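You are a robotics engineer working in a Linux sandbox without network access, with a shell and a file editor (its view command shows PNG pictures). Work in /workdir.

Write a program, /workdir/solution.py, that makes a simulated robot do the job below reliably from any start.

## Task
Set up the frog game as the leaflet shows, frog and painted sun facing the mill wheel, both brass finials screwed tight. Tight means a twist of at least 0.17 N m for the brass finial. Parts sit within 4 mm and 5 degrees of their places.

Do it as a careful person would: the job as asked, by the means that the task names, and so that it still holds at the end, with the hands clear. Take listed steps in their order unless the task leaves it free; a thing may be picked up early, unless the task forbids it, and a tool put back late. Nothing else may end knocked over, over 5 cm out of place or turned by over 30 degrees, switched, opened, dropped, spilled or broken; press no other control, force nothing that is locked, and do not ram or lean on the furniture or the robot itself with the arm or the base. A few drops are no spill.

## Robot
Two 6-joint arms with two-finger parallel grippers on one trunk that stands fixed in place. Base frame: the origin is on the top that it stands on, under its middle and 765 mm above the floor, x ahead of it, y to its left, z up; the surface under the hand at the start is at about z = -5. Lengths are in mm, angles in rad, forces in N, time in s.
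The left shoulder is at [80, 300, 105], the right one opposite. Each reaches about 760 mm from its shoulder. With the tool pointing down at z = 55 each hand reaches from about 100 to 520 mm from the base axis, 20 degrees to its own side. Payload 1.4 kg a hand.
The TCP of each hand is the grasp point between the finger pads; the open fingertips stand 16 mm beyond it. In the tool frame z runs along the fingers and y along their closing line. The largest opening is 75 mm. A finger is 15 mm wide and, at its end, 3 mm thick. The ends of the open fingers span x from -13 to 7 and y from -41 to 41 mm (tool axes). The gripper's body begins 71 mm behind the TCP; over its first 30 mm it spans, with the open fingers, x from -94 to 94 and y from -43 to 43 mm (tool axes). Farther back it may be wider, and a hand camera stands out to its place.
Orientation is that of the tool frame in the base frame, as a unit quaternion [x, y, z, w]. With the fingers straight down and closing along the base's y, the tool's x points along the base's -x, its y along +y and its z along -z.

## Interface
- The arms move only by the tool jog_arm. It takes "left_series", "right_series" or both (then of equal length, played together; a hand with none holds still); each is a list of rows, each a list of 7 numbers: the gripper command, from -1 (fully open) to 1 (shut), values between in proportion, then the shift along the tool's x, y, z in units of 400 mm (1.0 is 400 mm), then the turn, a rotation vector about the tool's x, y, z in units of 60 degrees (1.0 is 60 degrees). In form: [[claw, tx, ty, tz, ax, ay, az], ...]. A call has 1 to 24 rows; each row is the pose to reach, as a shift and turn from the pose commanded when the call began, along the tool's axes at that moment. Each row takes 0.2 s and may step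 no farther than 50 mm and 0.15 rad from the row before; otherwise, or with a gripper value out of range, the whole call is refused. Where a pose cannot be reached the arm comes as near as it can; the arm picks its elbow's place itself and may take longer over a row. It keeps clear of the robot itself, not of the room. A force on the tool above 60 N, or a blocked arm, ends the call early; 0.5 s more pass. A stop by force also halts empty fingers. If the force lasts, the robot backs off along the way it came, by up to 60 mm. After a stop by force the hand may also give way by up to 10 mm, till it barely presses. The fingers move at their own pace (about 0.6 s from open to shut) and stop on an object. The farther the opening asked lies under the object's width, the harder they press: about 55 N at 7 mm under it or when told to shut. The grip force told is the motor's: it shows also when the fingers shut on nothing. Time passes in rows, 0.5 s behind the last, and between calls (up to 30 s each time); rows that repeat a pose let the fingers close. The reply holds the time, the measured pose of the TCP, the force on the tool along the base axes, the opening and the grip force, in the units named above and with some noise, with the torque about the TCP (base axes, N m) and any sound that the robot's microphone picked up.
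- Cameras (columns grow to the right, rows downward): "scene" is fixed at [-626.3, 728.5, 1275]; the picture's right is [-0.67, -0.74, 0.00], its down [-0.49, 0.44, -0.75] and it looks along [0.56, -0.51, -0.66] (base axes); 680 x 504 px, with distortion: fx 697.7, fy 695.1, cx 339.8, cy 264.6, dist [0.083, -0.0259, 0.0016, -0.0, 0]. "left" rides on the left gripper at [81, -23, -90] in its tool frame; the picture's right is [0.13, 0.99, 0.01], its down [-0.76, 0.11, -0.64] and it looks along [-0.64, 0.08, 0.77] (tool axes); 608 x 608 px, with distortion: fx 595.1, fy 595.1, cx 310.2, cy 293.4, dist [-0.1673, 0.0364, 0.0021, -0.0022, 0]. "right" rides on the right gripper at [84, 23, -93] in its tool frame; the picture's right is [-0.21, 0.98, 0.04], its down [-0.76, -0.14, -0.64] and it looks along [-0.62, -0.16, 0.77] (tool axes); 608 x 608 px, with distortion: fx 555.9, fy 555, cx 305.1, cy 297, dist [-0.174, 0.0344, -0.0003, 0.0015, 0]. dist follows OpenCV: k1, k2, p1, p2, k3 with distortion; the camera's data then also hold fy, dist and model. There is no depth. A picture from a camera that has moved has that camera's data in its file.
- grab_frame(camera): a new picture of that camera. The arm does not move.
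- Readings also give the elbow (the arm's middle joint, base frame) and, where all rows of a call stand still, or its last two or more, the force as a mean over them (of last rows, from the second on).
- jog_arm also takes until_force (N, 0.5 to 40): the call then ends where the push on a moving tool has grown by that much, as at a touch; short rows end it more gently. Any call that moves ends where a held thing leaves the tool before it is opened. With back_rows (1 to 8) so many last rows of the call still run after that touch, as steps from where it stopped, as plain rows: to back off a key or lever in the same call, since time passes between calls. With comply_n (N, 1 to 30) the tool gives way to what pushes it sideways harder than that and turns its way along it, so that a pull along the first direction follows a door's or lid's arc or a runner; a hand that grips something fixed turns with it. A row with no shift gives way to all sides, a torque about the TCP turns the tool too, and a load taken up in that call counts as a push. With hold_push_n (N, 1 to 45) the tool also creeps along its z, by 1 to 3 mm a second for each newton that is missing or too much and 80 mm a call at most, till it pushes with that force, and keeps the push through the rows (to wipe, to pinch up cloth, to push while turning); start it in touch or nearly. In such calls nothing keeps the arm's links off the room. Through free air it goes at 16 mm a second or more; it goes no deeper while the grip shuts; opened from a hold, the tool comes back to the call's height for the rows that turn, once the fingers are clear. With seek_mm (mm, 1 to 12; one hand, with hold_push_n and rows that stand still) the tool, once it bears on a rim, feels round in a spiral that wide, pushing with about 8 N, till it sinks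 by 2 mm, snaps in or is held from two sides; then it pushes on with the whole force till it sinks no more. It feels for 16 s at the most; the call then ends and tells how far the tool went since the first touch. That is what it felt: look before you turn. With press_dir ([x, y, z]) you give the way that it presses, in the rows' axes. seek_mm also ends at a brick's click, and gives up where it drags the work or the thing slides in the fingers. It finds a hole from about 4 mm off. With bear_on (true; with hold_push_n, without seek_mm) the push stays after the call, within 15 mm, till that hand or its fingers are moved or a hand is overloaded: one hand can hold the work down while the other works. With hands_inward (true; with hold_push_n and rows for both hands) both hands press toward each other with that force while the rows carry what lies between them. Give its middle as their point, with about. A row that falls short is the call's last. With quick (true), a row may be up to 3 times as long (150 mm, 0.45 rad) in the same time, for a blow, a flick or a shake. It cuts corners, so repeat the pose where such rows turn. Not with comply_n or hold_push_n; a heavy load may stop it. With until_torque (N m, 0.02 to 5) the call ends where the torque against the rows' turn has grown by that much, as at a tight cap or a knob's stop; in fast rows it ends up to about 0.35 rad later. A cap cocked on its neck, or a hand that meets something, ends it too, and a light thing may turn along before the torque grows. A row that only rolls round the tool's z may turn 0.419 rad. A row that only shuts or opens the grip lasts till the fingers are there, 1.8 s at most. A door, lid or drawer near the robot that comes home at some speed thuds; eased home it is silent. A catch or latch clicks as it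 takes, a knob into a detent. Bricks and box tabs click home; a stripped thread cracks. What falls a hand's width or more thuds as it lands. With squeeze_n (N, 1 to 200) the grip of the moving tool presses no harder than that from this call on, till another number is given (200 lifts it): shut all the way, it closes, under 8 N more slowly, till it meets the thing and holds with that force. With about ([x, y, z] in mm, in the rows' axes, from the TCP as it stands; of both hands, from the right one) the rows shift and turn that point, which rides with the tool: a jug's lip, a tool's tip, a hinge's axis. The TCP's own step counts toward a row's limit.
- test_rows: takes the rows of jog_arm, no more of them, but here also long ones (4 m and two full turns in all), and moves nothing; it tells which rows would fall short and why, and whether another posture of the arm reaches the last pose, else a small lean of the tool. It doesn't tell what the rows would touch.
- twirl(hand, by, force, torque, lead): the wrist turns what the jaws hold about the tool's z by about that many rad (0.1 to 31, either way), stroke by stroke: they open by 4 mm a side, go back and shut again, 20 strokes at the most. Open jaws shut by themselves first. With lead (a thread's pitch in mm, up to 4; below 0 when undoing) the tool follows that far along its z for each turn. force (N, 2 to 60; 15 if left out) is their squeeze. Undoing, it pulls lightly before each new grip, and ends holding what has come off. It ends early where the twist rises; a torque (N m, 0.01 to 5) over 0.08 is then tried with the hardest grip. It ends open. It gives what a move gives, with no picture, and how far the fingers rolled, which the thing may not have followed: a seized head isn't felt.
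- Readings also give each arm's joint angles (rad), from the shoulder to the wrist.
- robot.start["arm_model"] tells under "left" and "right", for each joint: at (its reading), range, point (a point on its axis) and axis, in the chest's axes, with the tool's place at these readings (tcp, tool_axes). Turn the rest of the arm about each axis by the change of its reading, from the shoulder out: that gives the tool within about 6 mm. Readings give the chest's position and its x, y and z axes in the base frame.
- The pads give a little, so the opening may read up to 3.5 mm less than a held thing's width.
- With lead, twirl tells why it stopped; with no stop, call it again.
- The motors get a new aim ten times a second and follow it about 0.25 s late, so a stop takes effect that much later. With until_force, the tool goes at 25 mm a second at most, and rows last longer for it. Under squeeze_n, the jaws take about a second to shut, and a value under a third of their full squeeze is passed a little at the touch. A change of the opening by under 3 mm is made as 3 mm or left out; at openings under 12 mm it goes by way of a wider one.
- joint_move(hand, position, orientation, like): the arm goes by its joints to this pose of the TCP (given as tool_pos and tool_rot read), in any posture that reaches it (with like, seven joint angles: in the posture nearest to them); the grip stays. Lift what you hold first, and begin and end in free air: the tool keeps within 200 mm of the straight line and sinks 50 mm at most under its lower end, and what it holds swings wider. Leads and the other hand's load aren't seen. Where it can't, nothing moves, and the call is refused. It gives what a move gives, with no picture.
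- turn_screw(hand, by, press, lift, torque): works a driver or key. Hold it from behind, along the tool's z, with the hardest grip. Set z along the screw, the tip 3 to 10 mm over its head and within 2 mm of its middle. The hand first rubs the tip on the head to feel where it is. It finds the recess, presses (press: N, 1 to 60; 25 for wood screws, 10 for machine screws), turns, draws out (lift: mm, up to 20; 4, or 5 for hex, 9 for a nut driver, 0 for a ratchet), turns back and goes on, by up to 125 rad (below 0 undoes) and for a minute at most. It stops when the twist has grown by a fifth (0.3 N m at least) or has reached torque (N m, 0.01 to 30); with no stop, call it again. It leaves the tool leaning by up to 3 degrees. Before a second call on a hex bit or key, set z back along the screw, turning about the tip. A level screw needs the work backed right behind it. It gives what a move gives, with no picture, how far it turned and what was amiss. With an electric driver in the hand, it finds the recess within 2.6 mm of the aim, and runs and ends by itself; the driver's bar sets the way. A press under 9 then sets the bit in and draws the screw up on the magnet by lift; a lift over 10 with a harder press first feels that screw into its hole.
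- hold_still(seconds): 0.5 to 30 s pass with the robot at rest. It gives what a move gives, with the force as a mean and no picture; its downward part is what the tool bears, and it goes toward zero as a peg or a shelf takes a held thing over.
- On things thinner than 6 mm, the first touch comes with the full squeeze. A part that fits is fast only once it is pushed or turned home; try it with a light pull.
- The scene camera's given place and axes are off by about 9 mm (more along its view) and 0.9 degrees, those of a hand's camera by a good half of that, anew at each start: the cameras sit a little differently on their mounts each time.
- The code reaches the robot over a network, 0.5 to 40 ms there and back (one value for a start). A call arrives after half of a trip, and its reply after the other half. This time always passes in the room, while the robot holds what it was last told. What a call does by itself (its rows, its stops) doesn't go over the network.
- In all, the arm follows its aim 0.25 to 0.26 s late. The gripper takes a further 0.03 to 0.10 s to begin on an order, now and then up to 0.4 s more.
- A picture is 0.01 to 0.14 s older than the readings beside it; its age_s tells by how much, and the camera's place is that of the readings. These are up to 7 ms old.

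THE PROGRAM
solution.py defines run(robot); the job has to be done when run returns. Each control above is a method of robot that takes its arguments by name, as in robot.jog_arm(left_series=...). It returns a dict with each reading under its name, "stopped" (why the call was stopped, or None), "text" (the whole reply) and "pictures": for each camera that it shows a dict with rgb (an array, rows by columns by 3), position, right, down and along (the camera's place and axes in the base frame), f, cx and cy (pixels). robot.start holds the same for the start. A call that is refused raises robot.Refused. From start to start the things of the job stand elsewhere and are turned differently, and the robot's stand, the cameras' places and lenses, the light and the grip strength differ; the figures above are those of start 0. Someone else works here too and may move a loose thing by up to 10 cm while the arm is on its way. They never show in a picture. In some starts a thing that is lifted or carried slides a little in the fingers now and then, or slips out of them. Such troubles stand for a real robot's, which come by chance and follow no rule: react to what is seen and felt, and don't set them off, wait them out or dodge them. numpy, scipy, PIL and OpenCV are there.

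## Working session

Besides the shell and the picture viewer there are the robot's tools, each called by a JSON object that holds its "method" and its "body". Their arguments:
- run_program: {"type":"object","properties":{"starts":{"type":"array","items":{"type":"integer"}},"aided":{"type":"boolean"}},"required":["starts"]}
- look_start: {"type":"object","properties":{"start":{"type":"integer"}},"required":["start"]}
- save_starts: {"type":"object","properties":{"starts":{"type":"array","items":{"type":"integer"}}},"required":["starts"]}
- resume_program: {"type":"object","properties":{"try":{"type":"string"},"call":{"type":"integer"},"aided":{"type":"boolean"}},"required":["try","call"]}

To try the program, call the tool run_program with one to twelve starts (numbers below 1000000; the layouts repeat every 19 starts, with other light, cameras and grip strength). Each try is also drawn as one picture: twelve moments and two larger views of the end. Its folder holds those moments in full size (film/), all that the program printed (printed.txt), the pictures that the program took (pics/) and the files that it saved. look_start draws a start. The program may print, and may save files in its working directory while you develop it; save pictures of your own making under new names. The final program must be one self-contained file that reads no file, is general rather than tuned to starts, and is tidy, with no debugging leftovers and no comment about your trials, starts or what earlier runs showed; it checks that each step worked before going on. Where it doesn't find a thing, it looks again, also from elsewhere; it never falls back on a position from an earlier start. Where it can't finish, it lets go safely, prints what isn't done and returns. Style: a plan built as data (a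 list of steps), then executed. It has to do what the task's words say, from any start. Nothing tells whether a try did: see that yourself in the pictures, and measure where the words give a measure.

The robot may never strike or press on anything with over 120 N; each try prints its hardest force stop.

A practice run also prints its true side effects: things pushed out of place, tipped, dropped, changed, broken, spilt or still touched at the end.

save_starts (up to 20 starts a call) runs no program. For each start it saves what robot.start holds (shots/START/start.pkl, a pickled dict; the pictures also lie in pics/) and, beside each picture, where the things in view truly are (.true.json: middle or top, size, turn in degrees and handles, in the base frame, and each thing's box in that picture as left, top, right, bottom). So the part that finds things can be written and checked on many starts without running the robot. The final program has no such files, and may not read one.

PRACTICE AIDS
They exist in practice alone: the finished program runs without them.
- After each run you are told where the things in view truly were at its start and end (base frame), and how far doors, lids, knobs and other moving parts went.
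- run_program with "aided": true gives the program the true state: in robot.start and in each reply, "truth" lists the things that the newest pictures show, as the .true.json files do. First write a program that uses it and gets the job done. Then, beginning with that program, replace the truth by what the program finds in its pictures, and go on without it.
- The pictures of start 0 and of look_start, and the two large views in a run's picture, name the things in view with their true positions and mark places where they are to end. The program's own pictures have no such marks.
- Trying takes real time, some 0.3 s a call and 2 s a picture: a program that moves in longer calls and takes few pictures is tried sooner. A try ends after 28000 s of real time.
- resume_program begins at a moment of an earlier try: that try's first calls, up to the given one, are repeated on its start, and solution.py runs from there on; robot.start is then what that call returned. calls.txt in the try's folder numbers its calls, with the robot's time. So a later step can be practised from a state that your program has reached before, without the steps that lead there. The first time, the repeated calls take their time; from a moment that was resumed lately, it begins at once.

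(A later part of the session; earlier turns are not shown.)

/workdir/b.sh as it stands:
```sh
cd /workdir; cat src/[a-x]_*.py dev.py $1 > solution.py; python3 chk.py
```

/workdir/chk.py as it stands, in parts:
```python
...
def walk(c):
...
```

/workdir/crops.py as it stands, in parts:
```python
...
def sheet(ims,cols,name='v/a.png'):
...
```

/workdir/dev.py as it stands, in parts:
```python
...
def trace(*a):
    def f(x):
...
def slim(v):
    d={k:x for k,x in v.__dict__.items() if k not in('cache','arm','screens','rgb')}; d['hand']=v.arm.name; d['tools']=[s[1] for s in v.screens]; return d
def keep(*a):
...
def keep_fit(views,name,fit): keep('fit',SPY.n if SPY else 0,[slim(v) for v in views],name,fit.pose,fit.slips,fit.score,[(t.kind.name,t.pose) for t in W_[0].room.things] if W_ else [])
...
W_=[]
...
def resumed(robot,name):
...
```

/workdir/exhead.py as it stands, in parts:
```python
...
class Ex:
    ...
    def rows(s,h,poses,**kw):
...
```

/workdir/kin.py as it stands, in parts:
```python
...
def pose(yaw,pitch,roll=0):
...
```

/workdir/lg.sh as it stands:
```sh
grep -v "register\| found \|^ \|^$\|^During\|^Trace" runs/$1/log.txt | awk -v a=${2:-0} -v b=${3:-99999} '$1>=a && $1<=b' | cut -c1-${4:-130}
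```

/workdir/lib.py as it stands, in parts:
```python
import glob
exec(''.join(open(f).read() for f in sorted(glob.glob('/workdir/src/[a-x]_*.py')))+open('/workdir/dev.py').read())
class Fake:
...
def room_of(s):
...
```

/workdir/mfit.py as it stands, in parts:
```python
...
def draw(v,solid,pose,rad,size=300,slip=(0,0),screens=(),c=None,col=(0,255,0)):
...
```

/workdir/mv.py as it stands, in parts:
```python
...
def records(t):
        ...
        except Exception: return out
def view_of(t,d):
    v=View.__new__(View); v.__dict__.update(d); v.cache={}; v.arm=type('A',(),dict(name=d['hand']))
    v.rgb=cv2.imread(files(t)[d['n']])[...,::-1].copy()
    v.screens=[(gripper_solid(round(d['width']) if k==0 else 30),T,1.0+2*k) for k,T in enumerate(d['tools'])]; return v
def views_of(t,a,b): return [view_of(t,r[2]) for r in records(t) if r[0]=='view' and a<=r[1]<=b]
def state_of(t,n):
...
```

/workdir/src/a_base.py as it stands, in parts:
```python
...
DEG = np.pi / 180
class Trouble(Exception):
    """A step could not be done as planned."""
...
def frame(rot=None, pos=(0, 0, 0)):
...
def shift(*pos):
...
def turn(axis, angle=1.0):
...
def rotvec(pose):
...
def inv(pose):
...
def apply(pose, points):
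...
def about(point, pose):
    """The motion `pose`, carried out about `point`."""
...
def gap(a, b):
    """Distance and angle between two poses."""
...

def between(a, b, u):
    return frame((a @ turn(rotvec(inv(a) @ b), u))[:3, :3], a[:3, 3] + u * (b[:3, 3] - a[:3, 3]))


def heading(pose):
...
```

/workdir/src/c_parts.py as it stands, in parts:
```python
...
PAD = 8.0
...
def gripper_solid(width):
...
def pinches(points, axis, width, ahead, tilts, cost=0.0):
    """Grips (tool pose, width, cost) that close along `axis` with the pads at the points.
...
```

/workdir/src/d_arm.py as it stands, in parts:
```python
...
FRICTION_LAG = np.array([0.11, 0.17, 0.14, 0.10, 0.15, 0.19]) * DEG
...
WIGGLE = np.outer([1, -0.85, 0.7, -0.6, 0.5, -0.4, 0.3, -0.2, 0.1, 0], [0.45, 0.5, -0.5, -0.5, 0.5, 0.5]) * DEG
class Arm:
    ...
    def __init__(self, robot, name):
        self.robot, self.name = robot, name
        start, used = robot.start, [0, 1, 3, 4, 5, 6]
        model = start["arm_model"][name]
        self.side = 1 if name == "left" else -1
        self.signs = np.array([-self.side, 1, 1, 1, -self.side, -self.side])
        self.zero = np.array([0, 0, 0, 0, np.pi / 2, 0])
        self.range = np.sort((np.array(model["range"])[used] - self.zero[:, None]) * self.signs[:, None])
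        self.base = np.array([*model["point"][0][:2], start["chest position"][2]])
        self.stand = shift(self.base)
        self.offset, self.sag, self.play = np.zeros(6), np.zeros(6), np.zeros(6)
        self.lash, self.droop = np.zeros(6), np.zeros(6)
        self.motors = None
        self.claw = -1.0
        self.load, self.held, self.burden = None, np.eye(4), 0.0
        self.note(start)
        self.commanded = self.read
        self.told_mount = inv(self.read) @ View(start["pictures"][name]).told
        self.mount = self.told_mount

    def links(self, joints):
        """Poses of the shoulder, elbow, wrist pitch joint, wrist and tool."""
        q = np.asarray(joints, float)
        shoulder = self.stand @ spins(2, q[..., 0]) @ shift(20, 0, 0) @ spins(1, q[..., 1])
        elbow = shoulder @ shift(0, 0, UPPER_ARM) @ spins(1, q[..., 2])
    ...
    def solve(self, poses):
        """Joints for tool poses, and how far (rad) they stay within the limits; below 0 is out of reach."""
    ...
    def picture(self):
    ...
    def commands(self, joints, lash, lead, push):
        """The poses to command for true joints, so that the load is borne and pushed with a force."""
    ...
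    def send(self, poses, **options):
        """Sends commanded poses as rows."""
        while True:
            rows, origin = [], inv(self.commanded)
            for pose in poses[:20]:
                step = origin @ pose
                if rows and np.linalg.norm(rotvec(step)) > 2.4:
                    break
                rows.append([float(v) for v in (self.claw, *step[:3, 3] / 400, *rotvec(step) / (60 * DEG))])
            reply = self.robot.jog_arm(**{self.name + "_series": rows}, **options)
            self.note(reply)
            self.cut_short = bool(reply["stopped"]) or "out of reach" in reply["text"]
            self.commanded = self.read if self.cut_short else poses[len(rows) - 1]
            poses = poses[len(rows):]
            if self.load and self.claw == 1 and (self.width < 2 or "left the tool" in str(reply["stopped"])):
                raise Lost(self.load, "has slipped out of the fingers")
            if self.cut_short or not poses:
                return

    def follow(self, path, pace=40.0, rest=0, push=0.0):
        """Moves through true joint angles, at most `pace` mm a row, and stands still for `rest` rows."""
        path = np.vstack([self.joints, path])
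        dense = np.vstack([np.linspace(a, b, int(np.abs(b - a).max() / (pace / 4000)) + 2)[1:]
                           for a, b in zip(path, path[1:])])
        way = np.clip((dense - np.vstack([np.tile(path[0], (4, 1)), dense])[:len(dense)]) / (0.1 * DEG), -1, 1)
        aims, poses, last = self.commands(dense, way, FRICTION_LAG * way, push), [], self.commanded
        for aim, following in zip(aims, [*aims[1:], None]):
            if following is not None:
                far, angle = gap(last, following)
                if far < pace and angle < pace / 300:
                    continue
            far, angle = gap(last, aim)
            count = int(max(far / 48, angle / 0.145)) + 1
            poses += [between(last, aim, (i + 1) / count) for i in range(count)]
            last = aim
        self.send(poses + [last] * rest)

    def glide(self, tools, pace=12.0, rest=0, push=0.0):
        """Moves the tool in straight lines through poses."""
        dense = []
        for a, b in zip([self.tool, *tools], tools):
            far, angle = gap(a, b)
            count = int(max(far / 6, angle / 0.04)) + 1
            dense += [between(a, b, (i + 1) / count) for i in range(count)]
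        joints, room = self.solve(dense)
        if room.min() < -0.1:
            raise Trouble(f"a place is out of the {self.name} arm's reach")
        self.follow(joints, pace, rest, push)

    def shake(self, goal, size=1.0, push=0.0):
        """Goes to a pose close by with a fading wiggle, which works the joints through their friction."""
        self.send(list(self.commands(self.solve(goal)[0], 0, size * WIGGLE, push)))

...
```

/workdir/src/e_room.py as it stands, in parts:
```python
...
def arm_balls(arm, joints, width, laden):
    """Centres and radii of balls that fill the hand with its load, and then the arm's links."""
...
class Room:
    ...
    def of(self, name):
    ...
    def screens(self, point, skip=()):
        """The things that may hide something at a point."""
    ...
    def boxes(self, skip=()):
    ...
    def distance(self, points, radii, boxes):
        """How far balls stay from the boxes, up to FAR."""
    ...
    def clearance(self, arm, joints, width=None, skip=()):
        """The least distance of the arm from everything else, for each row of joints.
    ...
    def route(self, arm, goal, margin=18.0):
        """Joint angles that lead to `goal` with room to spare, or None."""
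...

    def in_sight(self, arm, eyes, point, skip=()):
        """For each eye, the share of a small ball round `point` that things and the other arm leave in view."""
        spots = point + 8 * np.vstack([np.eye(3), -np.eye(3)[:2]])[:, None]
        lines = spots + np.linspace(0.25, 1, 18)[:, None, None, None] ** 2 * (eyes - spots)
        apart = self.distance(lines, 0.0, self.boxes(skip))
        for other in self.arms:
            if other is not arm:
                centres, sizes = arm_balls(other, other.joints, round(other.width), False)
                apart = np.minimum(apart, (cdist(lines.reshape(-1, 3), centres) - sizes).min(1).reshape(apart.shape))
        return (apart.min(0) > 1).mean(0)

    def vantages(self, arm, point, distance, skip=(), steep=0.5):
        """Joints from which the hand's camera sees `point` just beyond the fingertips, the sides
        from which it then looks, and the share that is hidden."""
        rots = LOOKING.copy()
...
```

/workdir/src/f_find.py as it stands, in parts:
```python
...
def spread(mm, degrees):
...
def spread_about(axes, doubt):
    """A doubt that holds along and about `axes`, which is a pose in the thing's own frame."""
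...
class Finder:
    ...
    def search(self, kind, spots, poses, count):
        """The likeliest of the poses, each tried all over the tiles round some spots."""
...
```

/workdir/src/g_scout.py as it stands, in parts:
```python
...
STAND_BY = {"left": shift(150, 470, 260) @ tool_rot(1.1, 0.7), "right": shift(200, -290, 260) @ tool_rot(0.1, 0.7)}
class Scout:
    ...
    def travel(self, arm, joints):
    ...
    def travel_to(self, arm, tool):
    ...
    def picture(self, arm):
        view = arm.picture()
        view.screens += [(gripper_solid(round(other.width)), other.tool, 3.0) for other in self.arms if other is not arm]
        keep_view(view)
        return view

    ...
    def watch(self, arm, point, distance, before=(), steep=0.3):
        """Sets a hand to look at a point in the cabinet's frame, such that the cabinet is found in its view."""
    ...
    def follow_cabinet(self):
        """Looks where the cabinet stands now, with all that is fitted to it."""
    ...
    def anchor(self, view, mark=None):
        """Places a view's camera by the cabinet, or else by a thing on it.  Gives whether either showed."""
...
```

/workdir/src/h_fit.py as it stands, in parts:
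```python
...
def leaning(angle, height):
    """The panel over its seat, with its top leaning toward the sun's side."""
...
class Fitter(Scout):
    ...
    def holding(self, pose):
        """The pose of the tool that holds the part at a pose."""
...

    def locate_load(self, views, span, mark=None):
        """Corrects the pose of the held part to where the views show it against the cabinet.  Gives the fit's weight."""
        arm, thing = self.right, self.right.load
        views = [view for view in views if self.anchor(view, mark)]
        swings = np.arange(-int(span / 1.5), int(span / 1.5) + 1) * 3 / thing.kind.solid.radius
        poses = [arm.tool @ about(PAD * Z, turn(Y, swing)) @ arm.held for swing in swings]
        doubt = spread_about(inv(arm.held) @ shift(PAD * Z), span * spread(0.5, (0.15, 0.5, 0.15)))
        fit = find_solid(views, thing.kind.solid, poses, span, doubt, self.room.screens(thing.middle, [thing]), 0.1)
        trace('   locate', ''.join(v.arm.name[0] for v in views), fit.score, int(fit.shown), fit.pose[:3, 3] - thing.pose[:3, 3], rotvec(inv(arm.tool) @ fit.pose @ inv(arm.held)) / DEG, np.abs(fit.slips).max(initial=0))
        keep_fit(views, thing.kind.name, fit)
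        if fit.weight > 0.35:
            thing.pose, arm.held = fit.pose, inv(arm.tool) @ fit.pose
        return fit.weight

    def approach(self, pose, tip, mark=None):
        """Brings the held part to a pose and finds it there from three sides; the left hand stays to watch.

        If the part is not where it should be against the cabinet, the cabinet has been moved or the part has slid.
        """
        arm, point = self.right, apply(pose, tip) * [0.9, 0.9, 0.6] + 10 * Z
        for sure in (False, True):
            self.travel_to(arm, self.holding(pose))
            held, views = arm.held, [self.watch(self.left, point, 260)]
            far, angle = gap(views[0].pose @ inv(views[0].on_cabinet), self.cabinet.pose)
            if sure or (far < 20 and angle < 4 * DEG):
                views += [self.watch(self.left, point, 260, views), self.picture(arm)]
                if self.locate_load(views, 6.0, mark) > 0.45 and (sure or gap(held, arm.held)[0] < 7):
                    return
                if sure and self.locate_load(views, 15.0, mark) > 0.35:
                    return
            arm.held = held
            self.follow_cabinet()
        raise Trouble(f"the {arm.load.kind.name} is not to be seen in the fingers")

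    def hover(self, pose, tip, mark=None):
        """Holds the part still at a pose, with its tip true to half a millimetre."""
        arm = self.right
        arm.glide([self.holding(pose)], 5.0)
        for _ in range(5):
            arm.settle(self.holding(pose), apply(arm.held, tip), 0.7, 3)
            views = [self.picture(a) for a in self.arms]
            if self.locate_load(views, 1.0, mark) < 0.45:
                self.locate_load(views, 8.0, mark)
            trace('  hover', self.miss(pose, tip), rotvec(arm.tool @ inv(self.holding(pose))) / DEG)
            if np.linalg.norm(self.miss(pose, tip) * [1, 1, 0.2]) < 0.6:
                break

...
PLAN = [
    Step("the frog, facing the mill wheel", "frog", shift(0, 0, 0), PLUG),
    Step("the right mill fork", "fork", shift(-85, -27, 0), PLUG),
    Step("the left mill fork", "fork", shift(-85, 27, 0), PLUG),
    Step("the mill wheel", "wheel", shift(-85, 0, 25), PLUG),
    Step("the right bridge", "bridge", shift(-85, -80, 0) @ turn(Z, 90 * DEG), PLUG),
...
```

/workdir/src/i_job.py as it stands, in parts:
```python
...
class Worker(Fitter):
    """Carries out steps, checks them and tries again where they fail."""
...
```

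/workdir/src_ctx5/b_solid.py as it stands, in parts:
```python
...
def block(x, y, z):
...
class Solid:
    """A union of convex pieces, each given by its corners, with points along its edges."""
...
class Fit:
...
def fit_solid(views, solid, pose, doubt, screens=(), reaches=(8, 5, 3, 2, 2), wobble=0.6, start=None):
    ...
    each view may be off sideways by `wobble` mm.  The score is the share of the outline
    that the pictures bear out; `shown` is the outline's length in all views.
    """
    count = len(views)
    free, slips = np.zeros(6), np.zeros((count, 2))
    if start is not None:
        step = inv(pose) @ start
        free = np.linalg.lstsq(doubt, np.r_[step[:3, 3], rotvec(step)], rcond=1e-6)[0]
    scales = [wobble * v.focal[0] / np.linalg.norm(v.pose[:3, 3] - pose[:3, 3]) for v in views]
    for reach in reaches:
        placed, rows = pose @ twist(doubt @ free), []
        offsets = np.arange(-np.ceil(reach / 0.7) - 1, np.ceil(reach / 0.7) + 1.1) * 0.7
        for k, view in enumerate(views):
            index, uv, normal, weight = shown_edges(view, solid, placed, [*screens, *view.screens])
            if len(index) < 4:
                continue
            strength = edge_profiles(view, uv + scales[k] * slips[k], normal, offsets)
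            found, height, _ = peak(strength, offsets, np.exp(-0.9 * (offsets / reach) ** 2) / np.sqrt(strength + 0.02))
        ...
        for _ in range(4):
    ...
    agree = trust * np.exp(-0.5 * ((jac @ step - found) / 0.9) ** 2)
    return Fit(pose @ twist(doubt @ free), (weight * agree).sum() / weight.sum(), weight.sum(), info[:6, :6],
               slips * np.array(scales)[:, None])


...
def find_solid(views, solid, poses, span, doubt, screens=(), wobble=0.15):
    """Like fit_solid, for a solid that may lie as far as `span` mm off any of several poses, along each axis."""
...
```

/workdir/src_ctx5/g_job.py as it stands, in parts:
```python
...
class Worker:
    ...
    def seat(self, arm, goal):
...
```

```bash
cd /workdir; cat > ed.py <<'EOF'
def sub(name, old, new, count=1):
    p='/workdir/src/'+[f for f in __import__('os').listdir('/workdir/src') if f.startswith(name)][0]; s=open(p).read()
    assert s.count(old)>=1 and (count!=1 or s.count(old)==1), (name, s.count(old), old[:60])
    open(p,'w').write(s.replace(old,new))
def redef(name, start, new, end=None):
    """replace from the line starting with `start` up to the next def/class/comment-rule at the same or lesser indent"""
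    import re,os
    p='/workdir/src/'+[f for f in os.listdir('/workdir/src') if f.startswith(name)][0]; s=open(p).read()
    assert s.count('\n'+start)==1,(name,start,s.count('\n'+start))
    i=s.index('\n'+start)+1; ind=len(start)-len(start.lstrip())
    m=re.compile(r'\n\n+ {0,%d}\S'%ind).search(s,i)
    j=m.start() if m else len(s.rstrip('\n'))
    open(p,'w').write(s[:i]+new.strip('\n')+s[j:])
EOF
python3 - <<'EOF'
from ed import *
redef('a_','def between','''
def in_steps(poses, far, angle):
    """The poses after the first, with more between them wherever a step would be longer than given."""
    steps = []
    for a, b in zip(poses, poses[1:]):
        count = int(np.divide(gap(a, b), (far, angle)).max()) + 1
        steps += [frame((a @ turn(rotvec(inv(a) @ b), u))[:3, :3], a[:3, 3] + u * (b[:3, 3] - a[:3, 3]))
                  for u in np.arange(1, count + 1) / count]
    return steps
''')
sub('d_','''        """Sends commanded poses as rows."""
''','''        """Sends commanded poses as rows."""
        poses = in_steps([self.commanded, *poses], 48, 0.145)
''')
redef('d_','    def follow','''
    def follow(self, path, pace=40.0, rest=0, push=0.0):
        """Moves through true joint angles, at most `pace` mm a row, and stands still for `rest` rows."""
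        path = np.vstack([self.joints, path])
        dense = np.vstack([np.linspace(a, b, int(np.abs(b - a).max() / (pace / 4000)) + 2)[1:]
                           for a, b in zip(path, path[1:])])
        way = np.clip((dense - np.vstack([np.tile(path[0], (4, 1)), dense])[:len(dense)]) / (0.1 * DEG), -1, 1)
        aims, poses = self.commands(dense, way, FRICTION_LAG * way, push), [self.commanded]
        for aim, following in zip(aims, aims[1:]):
            far, angle = gap(poses[-1], following)
            if far > pace or angle > pace / 300:
                poses.append(aim)
        self.send(poses[1:] + [aims[-1]] * (1 + rest))
''')
redef('d_','    def glide','''
    def glide(self, tools, pace=12.0, rest=0, push=0.0):
        """Moves the tool in straight lines through poses."""
        joints, room = self.solve(in_steps([self.tool, *tools], 6, 0.04))
        if room.min() < -0.1:
            raise Trouble(f"a place is out of the {self.name} arm's reach")
        self.follow(joints, pace, rest, push)
''')
sub('d_','''        self.mount = self.told_mount

''','''        self.mount = self.told_mount
        self.camera_solid = Solid([apply(self.mount, block((-23, 23), (-23, 23), (-26, 4))),
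                                   np.vstack([apply(self.mount, block((-9, 9), (-20, 20), [-20])),
                                              block([0], (-9, 9), (-140, -100))])], 10)

''')
sub('d_','self.send(list(self.commands(self.solve(goal)[0], 0, size * WIGGLE, push)))','self.send(self.commands(self.solve(goal)[0], 0, size * WIGGLE, push))')
sub('g_','''        view.screens += [(gripper_solid(round(other.width)), other.tool, 3.0) for other in self.arms if other is not arm]
''','''        view.screens += [(solid, other.tool, 3.0) for other in self.arms if other is not arm
                         for solid in (gripper_solid(round(other.width)), other.camera_solid)]
''')
sub('b_s','''    scales = [wobble * v.focal[0] / np.linalg.norm(v.pose[:3, 3] - pose[:3, 3]) for v in views]
''','''    scales = np.multiply(wobble, [v.focal[0] / np.linalg.norm(v.pose[:3, 3] - pose[:3, 3]) for v in views])
''')
sub('b_s','''info[:6, :6],
               slips * np.array(scales)[:, None])''','''info[:6, :6],
               slips * scales[:, None])''')
redef('e_','    def in_sight','''
    def in_sight(self, arm, eyes, point, skip=()):
        """For each eye, how much of what lies at a point is left in view by things and the other arm."""
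        other, = (a for a in self.arms if a is not arm)
        spots = point + 8 * np.vstack([np.eye(3), -np.eye(3)[:2]])
        if other.load:
            outline = apply(other.load.pose, other.load.kind.balls[:, :3])
            far = np.linalg.norm((outline - point) * [1, 1, 2], axis=1)
            spots = self.random.permutation(outline[far < far.min() + 35])[:16]
        lines = spots[:, None] + np.linspace(0.25, 1, 18)[:, None, None, None] ** 2 * (eyes - spots[:, None])
        centres, sizes = arm_balls(other, other.joints, round(other.width), False)
        apart = (cdist(lines.reshape(-1, 3), centres) - sizes).min(1).reshape(lines.shape[:-1])
        return (np.minimum(apart, self.distance(lines, 0.0, self.boxes(skip))).min(0) > 1).mean(0)
''')
redef('h_','    def locate_load','''
    def locate_load(self, views, spans, mark=None):
        """Corrects the pose of the held part to where the views show it against the cabinet.

        It is sought in ever wider spans till it fits well.  Gives the fit's weight.
        """
        arm, thing = self.right, self.right.load
        wobbles = [0.1 if self.anchor(view, mark) else 1.5 if view.arm is arm else 6.0 for view in views]
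        best = Fit(thing.pose, 0.0, 0.0)
        for span in spans:
            swings = np.arange(-int(span / 1.5), int(span / 1.5) + 1) * 3 / thing.kind.solid.radius
            poses = [arm.tool @ about(PAD * Z, turn(Y, swing)) @ arm.held for swing in swings]
            doubt = spread_about(inv(arm.held) @ shift(PAD * Z), min(span, 6) * spread(0.5, (0.15, 0.5, 0.15)))
            fit = find_solid(views, thing.kind.solid, poses, span, doubt, self.room.screens(thing.middle, [thing]), wobbles)
            trace('   locate', span, wobbles, fit.score, int(fit.shown), fit.pose[:3, 3] - thing.pose[:3, 3], rotvec(inv(arm.tool) @ fit.pose @ inv(arm.held)) / DEG, np.abs(fit.slips).max(initial=0))
            keep_fit(views, thing.kind.name, fit)
            if fit.weight > best.weight + 0.08:
                best = fit
            if best.weight > 0.6:
                break
        if best.weight > 0.35:
            thing.pose, arm.held = best.pose, inv(arm.tool) @ best.pose
        return best.weight
''')
redef('h_','    def approach','''
    def approach(self, pose, tip, mark=None):
        """Brings the held part to a pose and finds it there from three sides; the left hand stays to watch.

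        If the part is not where it should be against the cabinet, the cabinet has been moved or the part has slid.
        """
        arm, point = self.right, apply(pose, tip) * [0.9, 0.9, 0.6]
        for sure in (False, True):
            self.travel_to(arm, self.holding(pose))
            held, views = arm.held, [self.watch(self.left, point, 260)]
            far, angle = gap(views[0].pose @ inv(views[0].on_cabinet), self.cabinet.pose)
            if sure or (far < 20 and angle < 4 * DEG):
                best_place = self.left.joints
                views += [self.watch(self.left, point, 260, views), self.picture(arm)]
                weight = self.locate_load(views, (3, 8, 15) if sure else (3, 8), mark)
                if weight > 0.35 and (sure or (weight > 0.5 and gap(held, arm.held)[0] < 7)):
                    return self.travel(self.left, best_place)
            arm.held = held
            self.follow_cabinet()
        raise Trouble(f"the {arm.load.kind.name} is not to be seen in the fingers")
''')
sub('h_','''            views = [self.picture(a) for a in self.arms]
            if self.locate_load(views, 1.0, mark) < 0.45:
                self.locate_load(views, 8.0, mark)
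''','''            self.locate_load([self.picture(a) for a in self.arms], (1, 8), mark)
''')
EOF
python3 - <<'EOF'
s=open('/workdir/dev.py').read()
s=s.replace("d['tools']=[s[1] for s in v.screens]; return d","d['tools']=[s[1] for s in v.screens]; d['widths']=[a.width for a in (W_[0].arms if W_ else []) if a is not v.arm]; return d")
open('/workdir/dev.py','w').write(s)
s=open('/workdir/mv.py').read()
s=s.replace("""    v.screens=[(gripper_solid(round(d['width']) if k==0 else 30),T,1.0+2*k) for k,T in enumerate(d['tools'])]; return v""",
"""    v.screens=[([gripper_solid(round(d['width'])),gripper_solid(round((d.get('widths') or [30])[0])),CAMS[d['hand']]][k],T,1.0+2*(k>0)) for k,T in enumerate(d['tools'])]; return v""")
s=s.replace("def view_of","_w=Worker(Fake(0)); CAMS=dict(left=_w.right.camera_solid,right=_w.left.camera_solid)\ndef view_of")
open('/workdir/mv.py','w').write(s)
EOF
cat > t36.py <<'EOF'
from mv import *
ims=[]
for t,a,b in (('035_start10',625,638),('035_start0',593,602)):
  w=state_of(t,604 if '10' in t else 592); R=w.right
  cs=Solid([apply(R.told_mount@inv(_w.right.told_mount),p) for p in _w.right.camera_solid.pieces],4)
  for v in views_of(t,a,b):
    if v.hand=='left':
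        T=v.tools[1]; v.screens=[]; ims.append(draw(v,cs,T,110,370,c=apply(T,[40,0,-70])))
sheet(ims,4)
EOF
python3 t36.py
```

```text
Traceback (most recent call last):
  File "/workdir/t36.py", line 5, in <module>
    cs=Solid([apply(R.told_mount@inv(_w.right.told_mount),p) for p in _w.right.camera_solid.pieces],4)
                                                                      ^^
NameError: name '_w' is not defined. Did you mean: 'w'?
```

View /workdir/v/a.png

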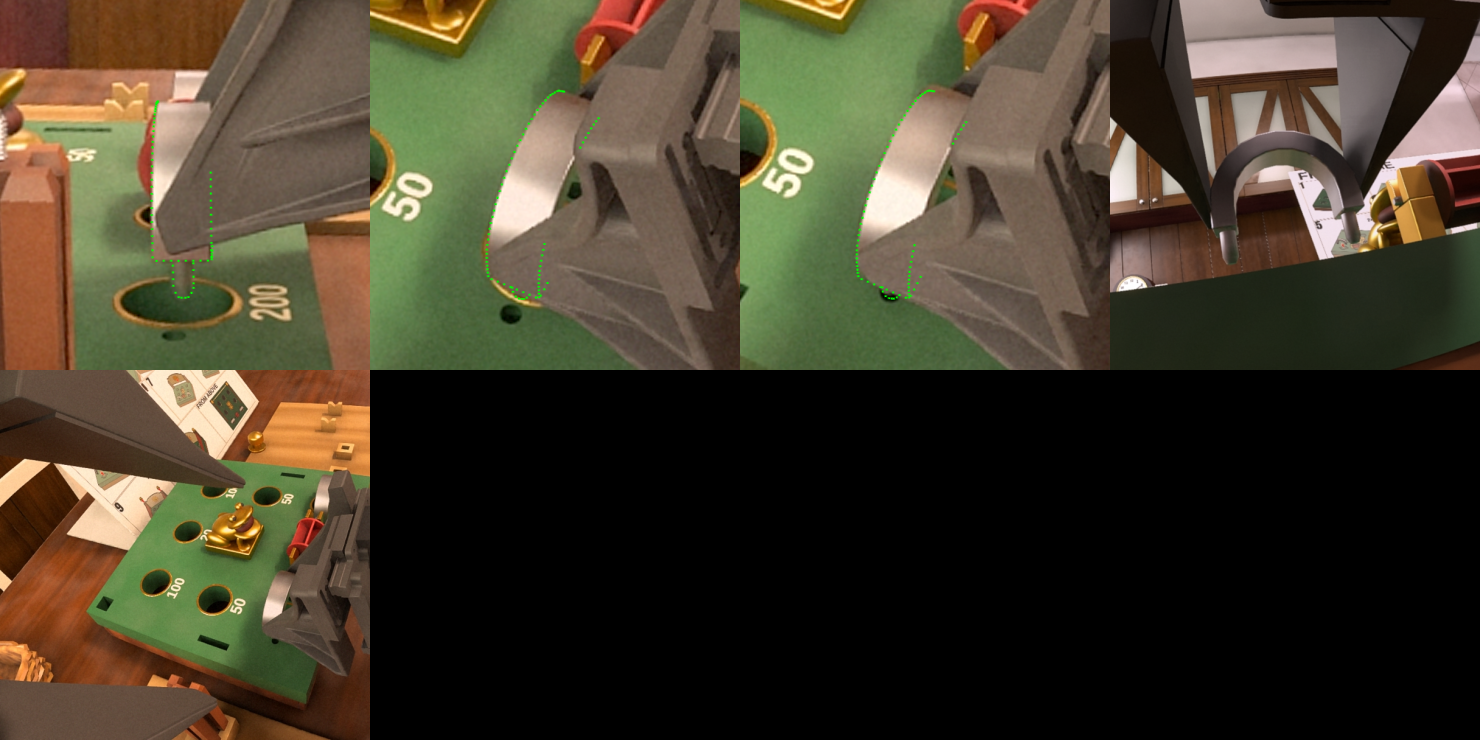

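```bash
cd /workdir; sed -i 's/_w\b/w0/g' mv.py t36.py; python3 t36.py && echo ok
```

```text
ok
```

View /workdir/v/a.png

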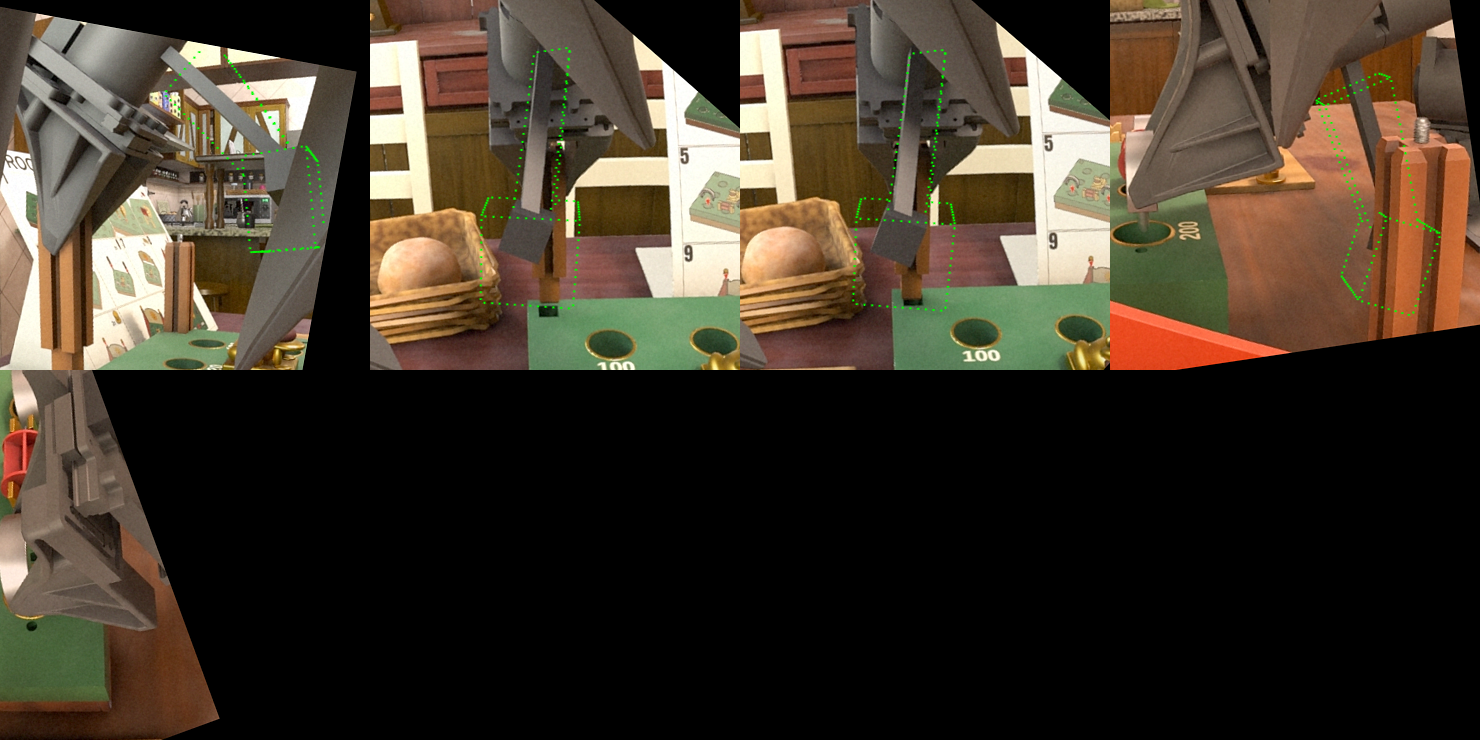

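```bash
cd /workdir; python3 - <<'EOF'
from ed import *
sub('d_','''block((-23, 23), (-23, 23), (-26, 4))),
                                   np.vstack([apply(self.mount, block((-9, 9), (-20, 20), [-20])),
                                              block([0], (-9, 9), (-140, -100))])], 10)''','''block((-14, 14), (-14, 14), (-26, 2))),
                                   np.vstack([apply(self.mount, block((-4, 4), (-8, 0), [-20])),
                                              block([-10], (-4, 4), (-150, -140))])], 10)''')
EOF
cat > ex14.py <<'EOF'
def main(robot):
    steps(resumed(robot,'035_start10/s604.pkl'),range(7,13))
EOF
sh b.sh ex14.py
```

```text
ATTR? min 1305
ATTR? min 969
ATTR? clip 1306
```

{"method": "resume_program", "body": {"try": "035_start10", "call": 604, "aided": true}}

```text
start 10: the program ran to its end; ended at 1590 s after 220 calls; force stops 0; side effects: none; picture: runs/036_start10/film.png
truly, at the start (base frame, mm): frog game cabinet middle [404.0, -251.0, 30.0], turned -94.0 degrees; grooved post middle [273.0, -46.0, 78.0], turned -91.0 degrees; side fence middle [344.0, 73.0, 64.0], turned -91.0 degrees; mill fork middle [315.0, -435.0, 34.0], turned -86.0 degrees; arched bridge middle [121.0, -635.0, 24.0], turned 140.0 degrees; grooved post middle [413.0, -48.0, 78.0], turned -176.0 degrees; side fence middle [343.0, 13.0, 64.0], turned -91.0 degrees; mill fork middle [311.0, -495.0, 34.0], turned -94.0 degrees; arched bridge middle [251.0, -641.0, 16.0], turned 138.0 degrees; sun panel middle [345.0, 133.0, 77.0], turned -1.0 degrees; mill wheel middle [302.0, -552.0, 24.0], turned -94.0 degrees; brass frog middle [247.0, -422.0, 42.0], turned 112.0 degrees; brass finial middle [403.0, -590.0, 24.0],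 turned 21.0 degrees; crown capper middle [402.0, 456.0, 184.0], turned -4.0 degrees; unsealed sauce bottle middle [552.0, 213.0, 106.0], turned -37.0 degrees; frog board middle [299.0, -524.0, 16.0], turned -94.0 degrees
truly, at the end (base frame, mm): frog game cabinet middle [405.0, -252.0, 30.0], turned -94.0 degrees; grooved post middle [505.0, -384.0, 102.0], turned 176.0 degrees; side fence middle [344.0, 73.0, 64.0], turned -91.0 degrees; mill fork middle [318.0, -272.0, 72.0], turned -94.0 degrees; arched bridge middle [326.0, -165.0, 74.0], turned -94.0 degrees; grooved post middle [523.0, -135.0, 102.0], turned 175.0 degrees; side fence middle [343.0, 13.0, 64.0], turned -91.0 degrees; mill fork middle [322.0, -218.0, 72.0], turned -94.0 degrees; arched bridge middle [314.0, -325.0, 74.0], turned 86.0 degrees; sun panel middle [536.0, -248.0, 61.0], turned -95.0 degrees; mill wheel middle [320.0, -243.0, 85.0], turned -94.0 degrees; brass frog middle [401.0, -251.0, 81.0], turned -95.0 degrees; brass finial middle [403.0, -594.0, 24.0], turned 21.0 degrees; frog game leaflet middle [627.0, -470.0, 132.0], turned -97.0 degrees; capper bell middle [400.0, 441.0, 264.0], slid to -0.0 (shut 0.0, open 20.0); crown capper middle [402.0, 456.0, 184.0], turned -4.0 degrees
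truly, parts that move: capper bell slides from 0 (shut) to 20 (open) mm: -0 at the start, -0 to -0 on the way, -0 at the end
olution.py", line 2288, in carry_out
    raise Trouble(why)
<run_path>.Trouble: the panel has moved
```

```bash
cd /workdir; sh lg.sh 036_start10 0 9999 150 | head -70
```

```text
604 ## step 7 post
604 TROUBLE the left arm finds no way
604 TROUBLE the left arm finds no way
615  examine post 0.89 1414.51 (1.30 0.02) 0.62
615  move 0 0.67 0
620  take post 26 0.89 465.44 [-0.8 -0.2 0.2]
622   shut 25.50 [0.9 1.3 -0.2]
623   lift 0 0 [-1.6 -0.5 35.0]
624   weight 0.26 25.50
624 ## held
632    locate 3 [0.1, 0.1, 1.5] 0.79 1366 [-1.1 -0.8 -0.2] [1.1 0.3 -0.3] 1.59
640    locate 1 [1.5, 0.1] 0.87 879 [0.1 0.3 0.1] [-0.1 -0.0 0.1] 1.66
640   hover [-0.1 -0.8 -0.6] [-0.1 0.2 0.2]
643    locate 1 [1.5, 0.1] 0.87 884 [-0.2 -0.0 0.0] [-0.0 0.0 -0.0] 1.38
643   hover [-0.0 0.2 1.2] [0.1 0.3 0.1]
647   dip [0.1 0.1 -8.9]
650   lowered 1 [0.5 -0.7 -0.5] [-0.2 -0.2 -0.0]
655  sits l 0.85 1.63 [0.8 -0.3 -0.0] [0.3 0.3 0.3]
655 ## step 8 panel
664  examine panel 0.83 1606.59 (0.52 0.00) 1.39
664  move 10 4.29 0
669  take panel 6 0.89 462.81 [0.5 -0.2 0.3]
671   shut 5.50 [-0.6 0.7 0.8]
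672   lift 0 0 [-0.8 -0.2 33.9]
673   weight 0.65 5.50
673 ## held
682    locate 3 [0.1, 0.1, 0.1] 0.85 952 [-0.8 1.6 0.3] [0.0 -0.2 0.0] 0.34
689    locate 1 [0.1, 0.1] 0.87 553 [-0.1 -1.4 0.2] [-0.1 0.3 0.1] 0.02
689   hover [-0.4 -1.6 -0.7] [-0.0 0.2 -0.3]
694    locate 1 [0.1, 0.1] 0.86 560 [-0.1 -0.4 -0.2] [-0.0 0.1 0.0] 0.08
694   hover [-0.3 -0.7 0.5] [0.1 0.1 -0.0]
697    locate 1 [0.1, 0.1] 0.87 561 [0.2 -0.1 -0.3] [-0.0 -0.1 0.0] 0.09
697   hover [0.1 0.1 -0.0] [0.3 0.2 -0.2]
701   dip [1.7 -2.3 -4.7]
702   ends 40.00 [2.0 -1.7 94.0] [1.4 -1.7 94.6]
708   slid 44.00 5.90 [1.4 -1.0 1.3]
713  sits rl 0.11 2.55 [-0.5 1.7 1.2] [-0.4 0.5 -0.0]
722  examine panel 0.44 1306.12 (18.33 0.08) 4.62
722  move 5 5.02 1.20
726  take panel 6 0.61 473.52 [0.5 -2.4 0.8]
728   shut 0.00 [0.2 0.4 -0.4]
731 TROUBLE the fingers missed the panel
739  examine panel 0.47 1390.16 (6.56 0.04) 1.49
739  move 4 5.40 2.76
742  take panel 6 0.50 359.85 [0.1 -0.3 0.8]
744   shut 0.00 [-1.1 -2.1 0.5]
747 TROUBLE the fingers missed the panel
754  examine panel 0.47 1483.49 (8.83 0.04) 3.04
754  move 4 4.53 1.20
759  take panel 6 0.43 176.95 [-1.3 -0.9 -0.7]
761   shut 0.00 [0.2 0.6 0.3]
764 TROUBLE the fingers missed the panel
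771  examine panel 0.49 1334.58 (6.94 0.02) 1.03
771  move 4 4.97 1.20
774  take panel 6 0.66 445.85 [0.3 1.4 -0.0]
776   shut 0.00 [0.1 -0.3 -1.6]
779 TROUBLE the fingers missed the panel
787  examine panel 0.47 1410.39 (13.62 0.02) 1.77
787  move 4 5.30 1.20
791  take panel 6 0.43 206.14 [-0.4 0.5 0.0]
793   shut 0.00 [1.4 0.4 0.5]
796 TROUBLE the fingers missed the panel
803  examine panel 0.47 1531.94 (8.29 0.01) 1.81
803  move 5 5.18 1.20
807  take panel 6 0.50 314.04 [0.2 -0.5 0.5]
809   shut 0.00 [-0.2 1.0 0.7]
812 TROUBLE the fingers missed the panel
820  examine panel 0.49 1391.57 (2.40 0.04) 1.51
820  move 5 6.33 1.82
824  take panel 6 0.13 153.34 [-0.4 1.2 0.4]
```

View /workdir/runs/036_start10/film.png

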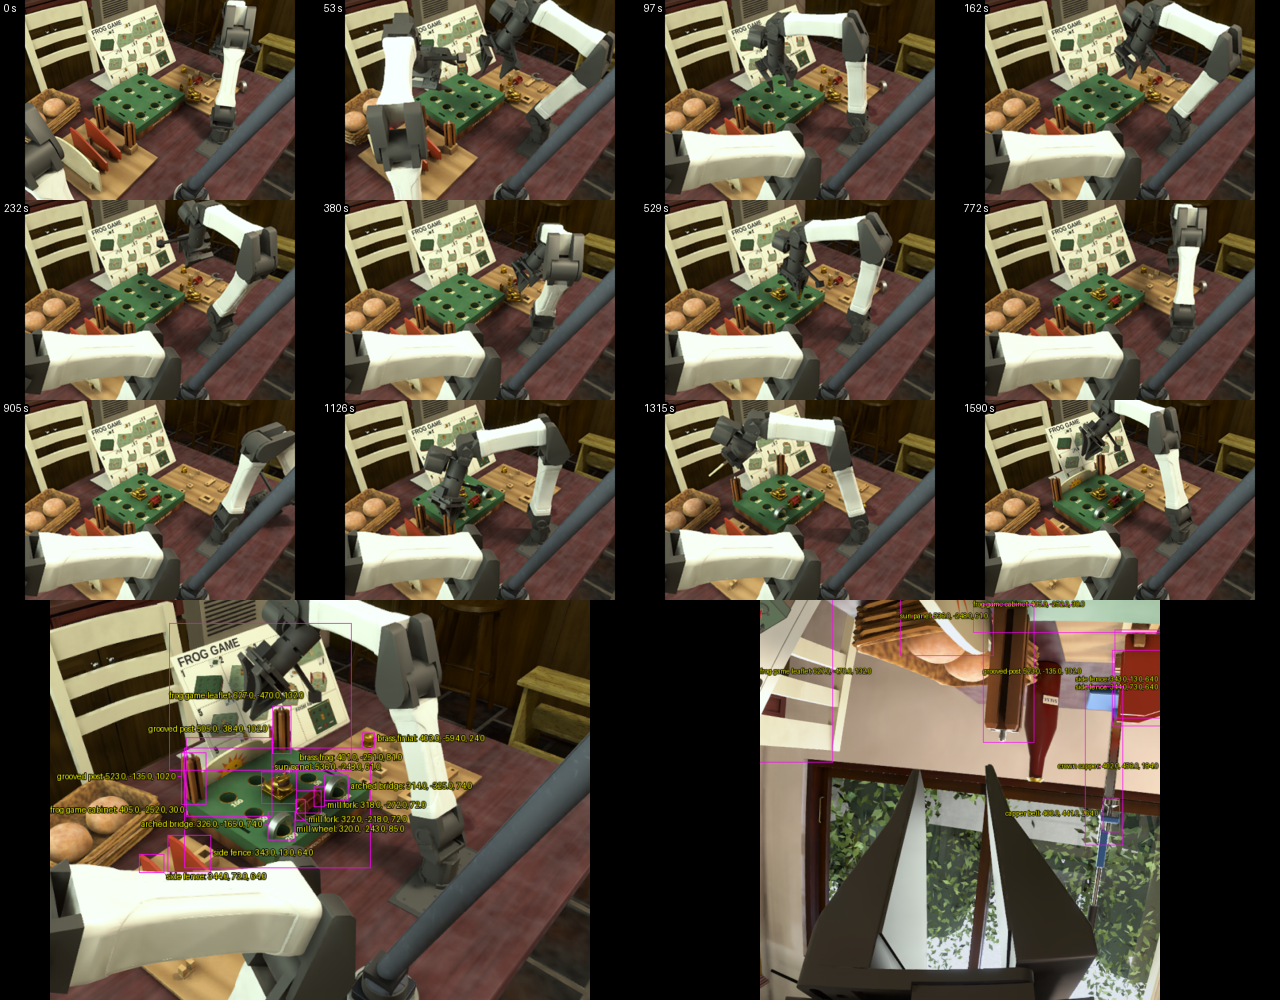

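```bash
cd /workdir; cat > t37.py <<'EOF'
from lib import *
st=PLAN[8]
for s in range(19):
    w=room_of(s); R=w.right; C=w.cabinet.pose; p=w.room.of('panel')[0]
    over=C@st.seat@leaning(0,107)
    out=[]
    for z0,xs in ((9,[0]),(9,range(-80,81,20)),(30,range(-80,81,20)),(60,range(-80,81,20))):
        best=(99,)
        for x in xs:
            top=95+30*np.sqrt(1-(x/90)**2)
            for tilt in range(-80,81,10):
                for k,(g,_,_) in enumerate(pinches([(x,0,top-z0)],Y,6,-Z,[tilt])):
                    tool=over@g; A=np.arange(60)*DEG
                    ok=R.solve([about(over[:3,3],turn(-over[:3,0],a))@tool for a in A[::2]])[1]>0.05
                    if ok.any() and R.solve(np.array([p.pose@g,shift(0,0,38)@p.pose@g]))[1].min()>0.04: best=min(best,(2*int(ok.argmax()),x,tilt,k))
        out.append(best)
    print(s,(over[:2,3]-R.base[:2]).round(),round(heading(C)/DEG),(p.pose[:2,3]-R.base[:2]).round(),round(heading(p.pose)/DEG),out)
EOF
python3 t37.py
```

```text
0 [473. 128.] 4 [215. 480.] 12 [(24, 0, -50, 0), (12, 80, -80, 1), (10, 80, -80, 1), (6, 80, -80, 1)]
1 [486.  42.] -7 [275. 447.] -1 [(24, 0, -50, 0), (8, 80, -80, 1), (6, 80, -80, 1), (2, 80, -80, 1)]
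2 [533.  97.] 4 [309. 450.] -176 [(99,), (46, 80, 30, 1), (38, -40, 50, 0), (30, -80, 50, 0)]
3 [452. -47.] -6 [275. 371.] -176 [(28, 0, 30, 0), (22, -80, 40, 0), (20, -80, 30, 0), (18, -80, 30, 0)]
4 [438. -28.] -7 [233. 383.] 2 [(28, 0, -30, 0), (22, 80, -50, 1), (20, 80, -50, 1), (16, 80, -50, 1)]
5 [492.  77.] -3 [295. 478.] -4 [(24, 0, -60, 0), (10, 80, -80, 1), (6, 80, -80, 1), (2, 80, -80, 1)]
6 [481.  19.] 0 [242. 391.] 4 [(28, 0, -30, 1), (24, 60, -40, 1), (22, 60, -40, 1), (18, 80, -50, 1)]
7 [508. 135.] 6 [259. 502.] 8 [(28, 0, -40, 0), (22, 80, -80, 1), (20, 80, -80, 1), (18, 80, -80, 1)]
8 [519.  72.] 2 [292. 463.] -170 [(99,), (46, 80, 30, 1), (36, -60, 50, 0), (30, -80, 50, 0)]
9 [505. -13.] -2 [326. 396.] -3 [(32, 0, -40, 1), (26, 80, -50, 1), (24, 80, -50, 1), (22, 80, -50, 1)]
10 [459.  39.] -4 [291. 431.] 179 [(36, 0, 30, 1), (34, -20, 30, 1), (32, -20, 30, 1), (26, -20, 20, 1)]
11 [476.  96.] 2 [256. 457.] 0 [(24, 0, -40, 0), (16, 80, -80, 1), (14, 80, -80, 1), (10, 80, -80, 1)]
12 [479.  43.] 3 [238. 412.] -176 [(28, 0, 20, 1), (24, -80, 40, 0), (22, -80, 40, 0), (18, -80, 30, 0)]
13 [489.  40.] 2 [243. 416.] 11 [(28, 0, -30, 1), (22, 80, -50, 1), (20, 80, -50, 1), (18, 80, -50, 1)]
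14 [409. -68.] -11 [293. 332.] 169 [(28, 0, 20, 1), (22, -80, 30, 0), (20, -80, 30, 0), (16, -80, 20, 0)]
15 [486. -16.] 0 [267. 395.] 0 [(28, 0, -30, 1), (24, 80, -50, 1), (22, 80, -50, 1), (18, 80, -40, 1)]
16 [504. 138.] 4 [302. 506.] 9 [(28, 0, -60, 1), (14, 80, -80, 1), (12, 80, -80, 1), (10, 80, -80, 1)]
17 [482.  11.] -3 [327. 432.] 168 [(44, 0, 50, 1), (28, -80, 50, 1), (26, -80, 50, 1), (20, -80, 40, 1)]
18 [510.  67.] 6 [261. 442.] 6 [(36, 0, -50, 1), (26, 80, -50, 1), (24, 80, -50, 1), (22, 80, -50, 1)]
```

```bash
cd /workdir; cat > t38.py <<'EOF'
from mv import *
t='035_start10'; w=state_of(t,604)
for r in records(t):
    if r[0]=='view' and r[1] in (603,604): a=getattr(w,r[2]['hand']); a.motors=r[2]['joints']; a.width=r[2]['width']
L=w.left; g=L.solve(STAND_BY['left'])[0]
print(L.joints,L.tool[:3,3],L.tool[:3,2],g,w.room.clearance(L,[L.joints,g]))
print(w.room.clearance(L,np.linspace(L.joints,g,20)))
for m in (18,18,18,7,7,7):
    t0=time.time(); p=w.room.route(L,g,m); print(m,p and len(p),round(time.time()-t0,1))
EOF
python3 t38.py; sed -n '/^def judged/,/^class/p' src/f_find.py; sed -n '/def find_part(/,/^    def [a-z_]*(.*/p' src/f_find.py
```

```text
[-0.71  0.92  0.68  0.66  0.49  1.9 ] [ 539.24 -170.85  183.88] [ 0.21 -0.8  -0.56] [ 1.04 -0.6   1.78  1.27 -0.05 -0.04] [36. 36.]
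[  36.     36.     -0.32   -0.78  -12.83  -16.69  -45.46  -89.75 -113.07 -117.61 -132.77 -128.04 -127.16  -85.15  -57.17  -29.93   -2.     26.25   36.     36.  ]
18 None 0.6
18 None 1.0
18 None 1.0
7 None 0.6
7 None 0.8
7 3 0.7
def judged(fit, kind, views, screens):
    """A fit with its score marked down where the colour is not that of the kind."""
    colours = colours_at(views, apply(fit.pose, kind.core), screens)
    fit.score *= 0.5 + 0.5 * likeness(np.median(colours, 0), kind) if len(colours) else 0.5
    return fit


def sun_side(views, pose, screens):
    """Above 0 if the sun is painted on the +y face of a panel at this pose, below 0 if on the other."""
    votes = 0
    for view in views:
        side = unit(apply(inv(pose), view.pose[:3, 3]) - SUN)[1]
        disc = SUN + block(range(-16, 17, 4), [3 * np.sign(side)], range(-12, 21, 4))
        colours = colours_at([view], apply(pose, disc), screens)
        votes += side * np.where(colours[:, 2] < 0.3 * colours[:, 0], 1, -1).sum()
    return votes


class Finder:
    def find_part(self, name, spots, least):
        kind = KINDS[name]
        poses = self.search(kind, self.busy(kind, spots, 40), ways_to_lie(kind), 10)
        return self.adopt(name, [self.refine(kind, pose, 3, 6) for pose in poses], least)

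    def find_fixture(self, kind, spots):
```

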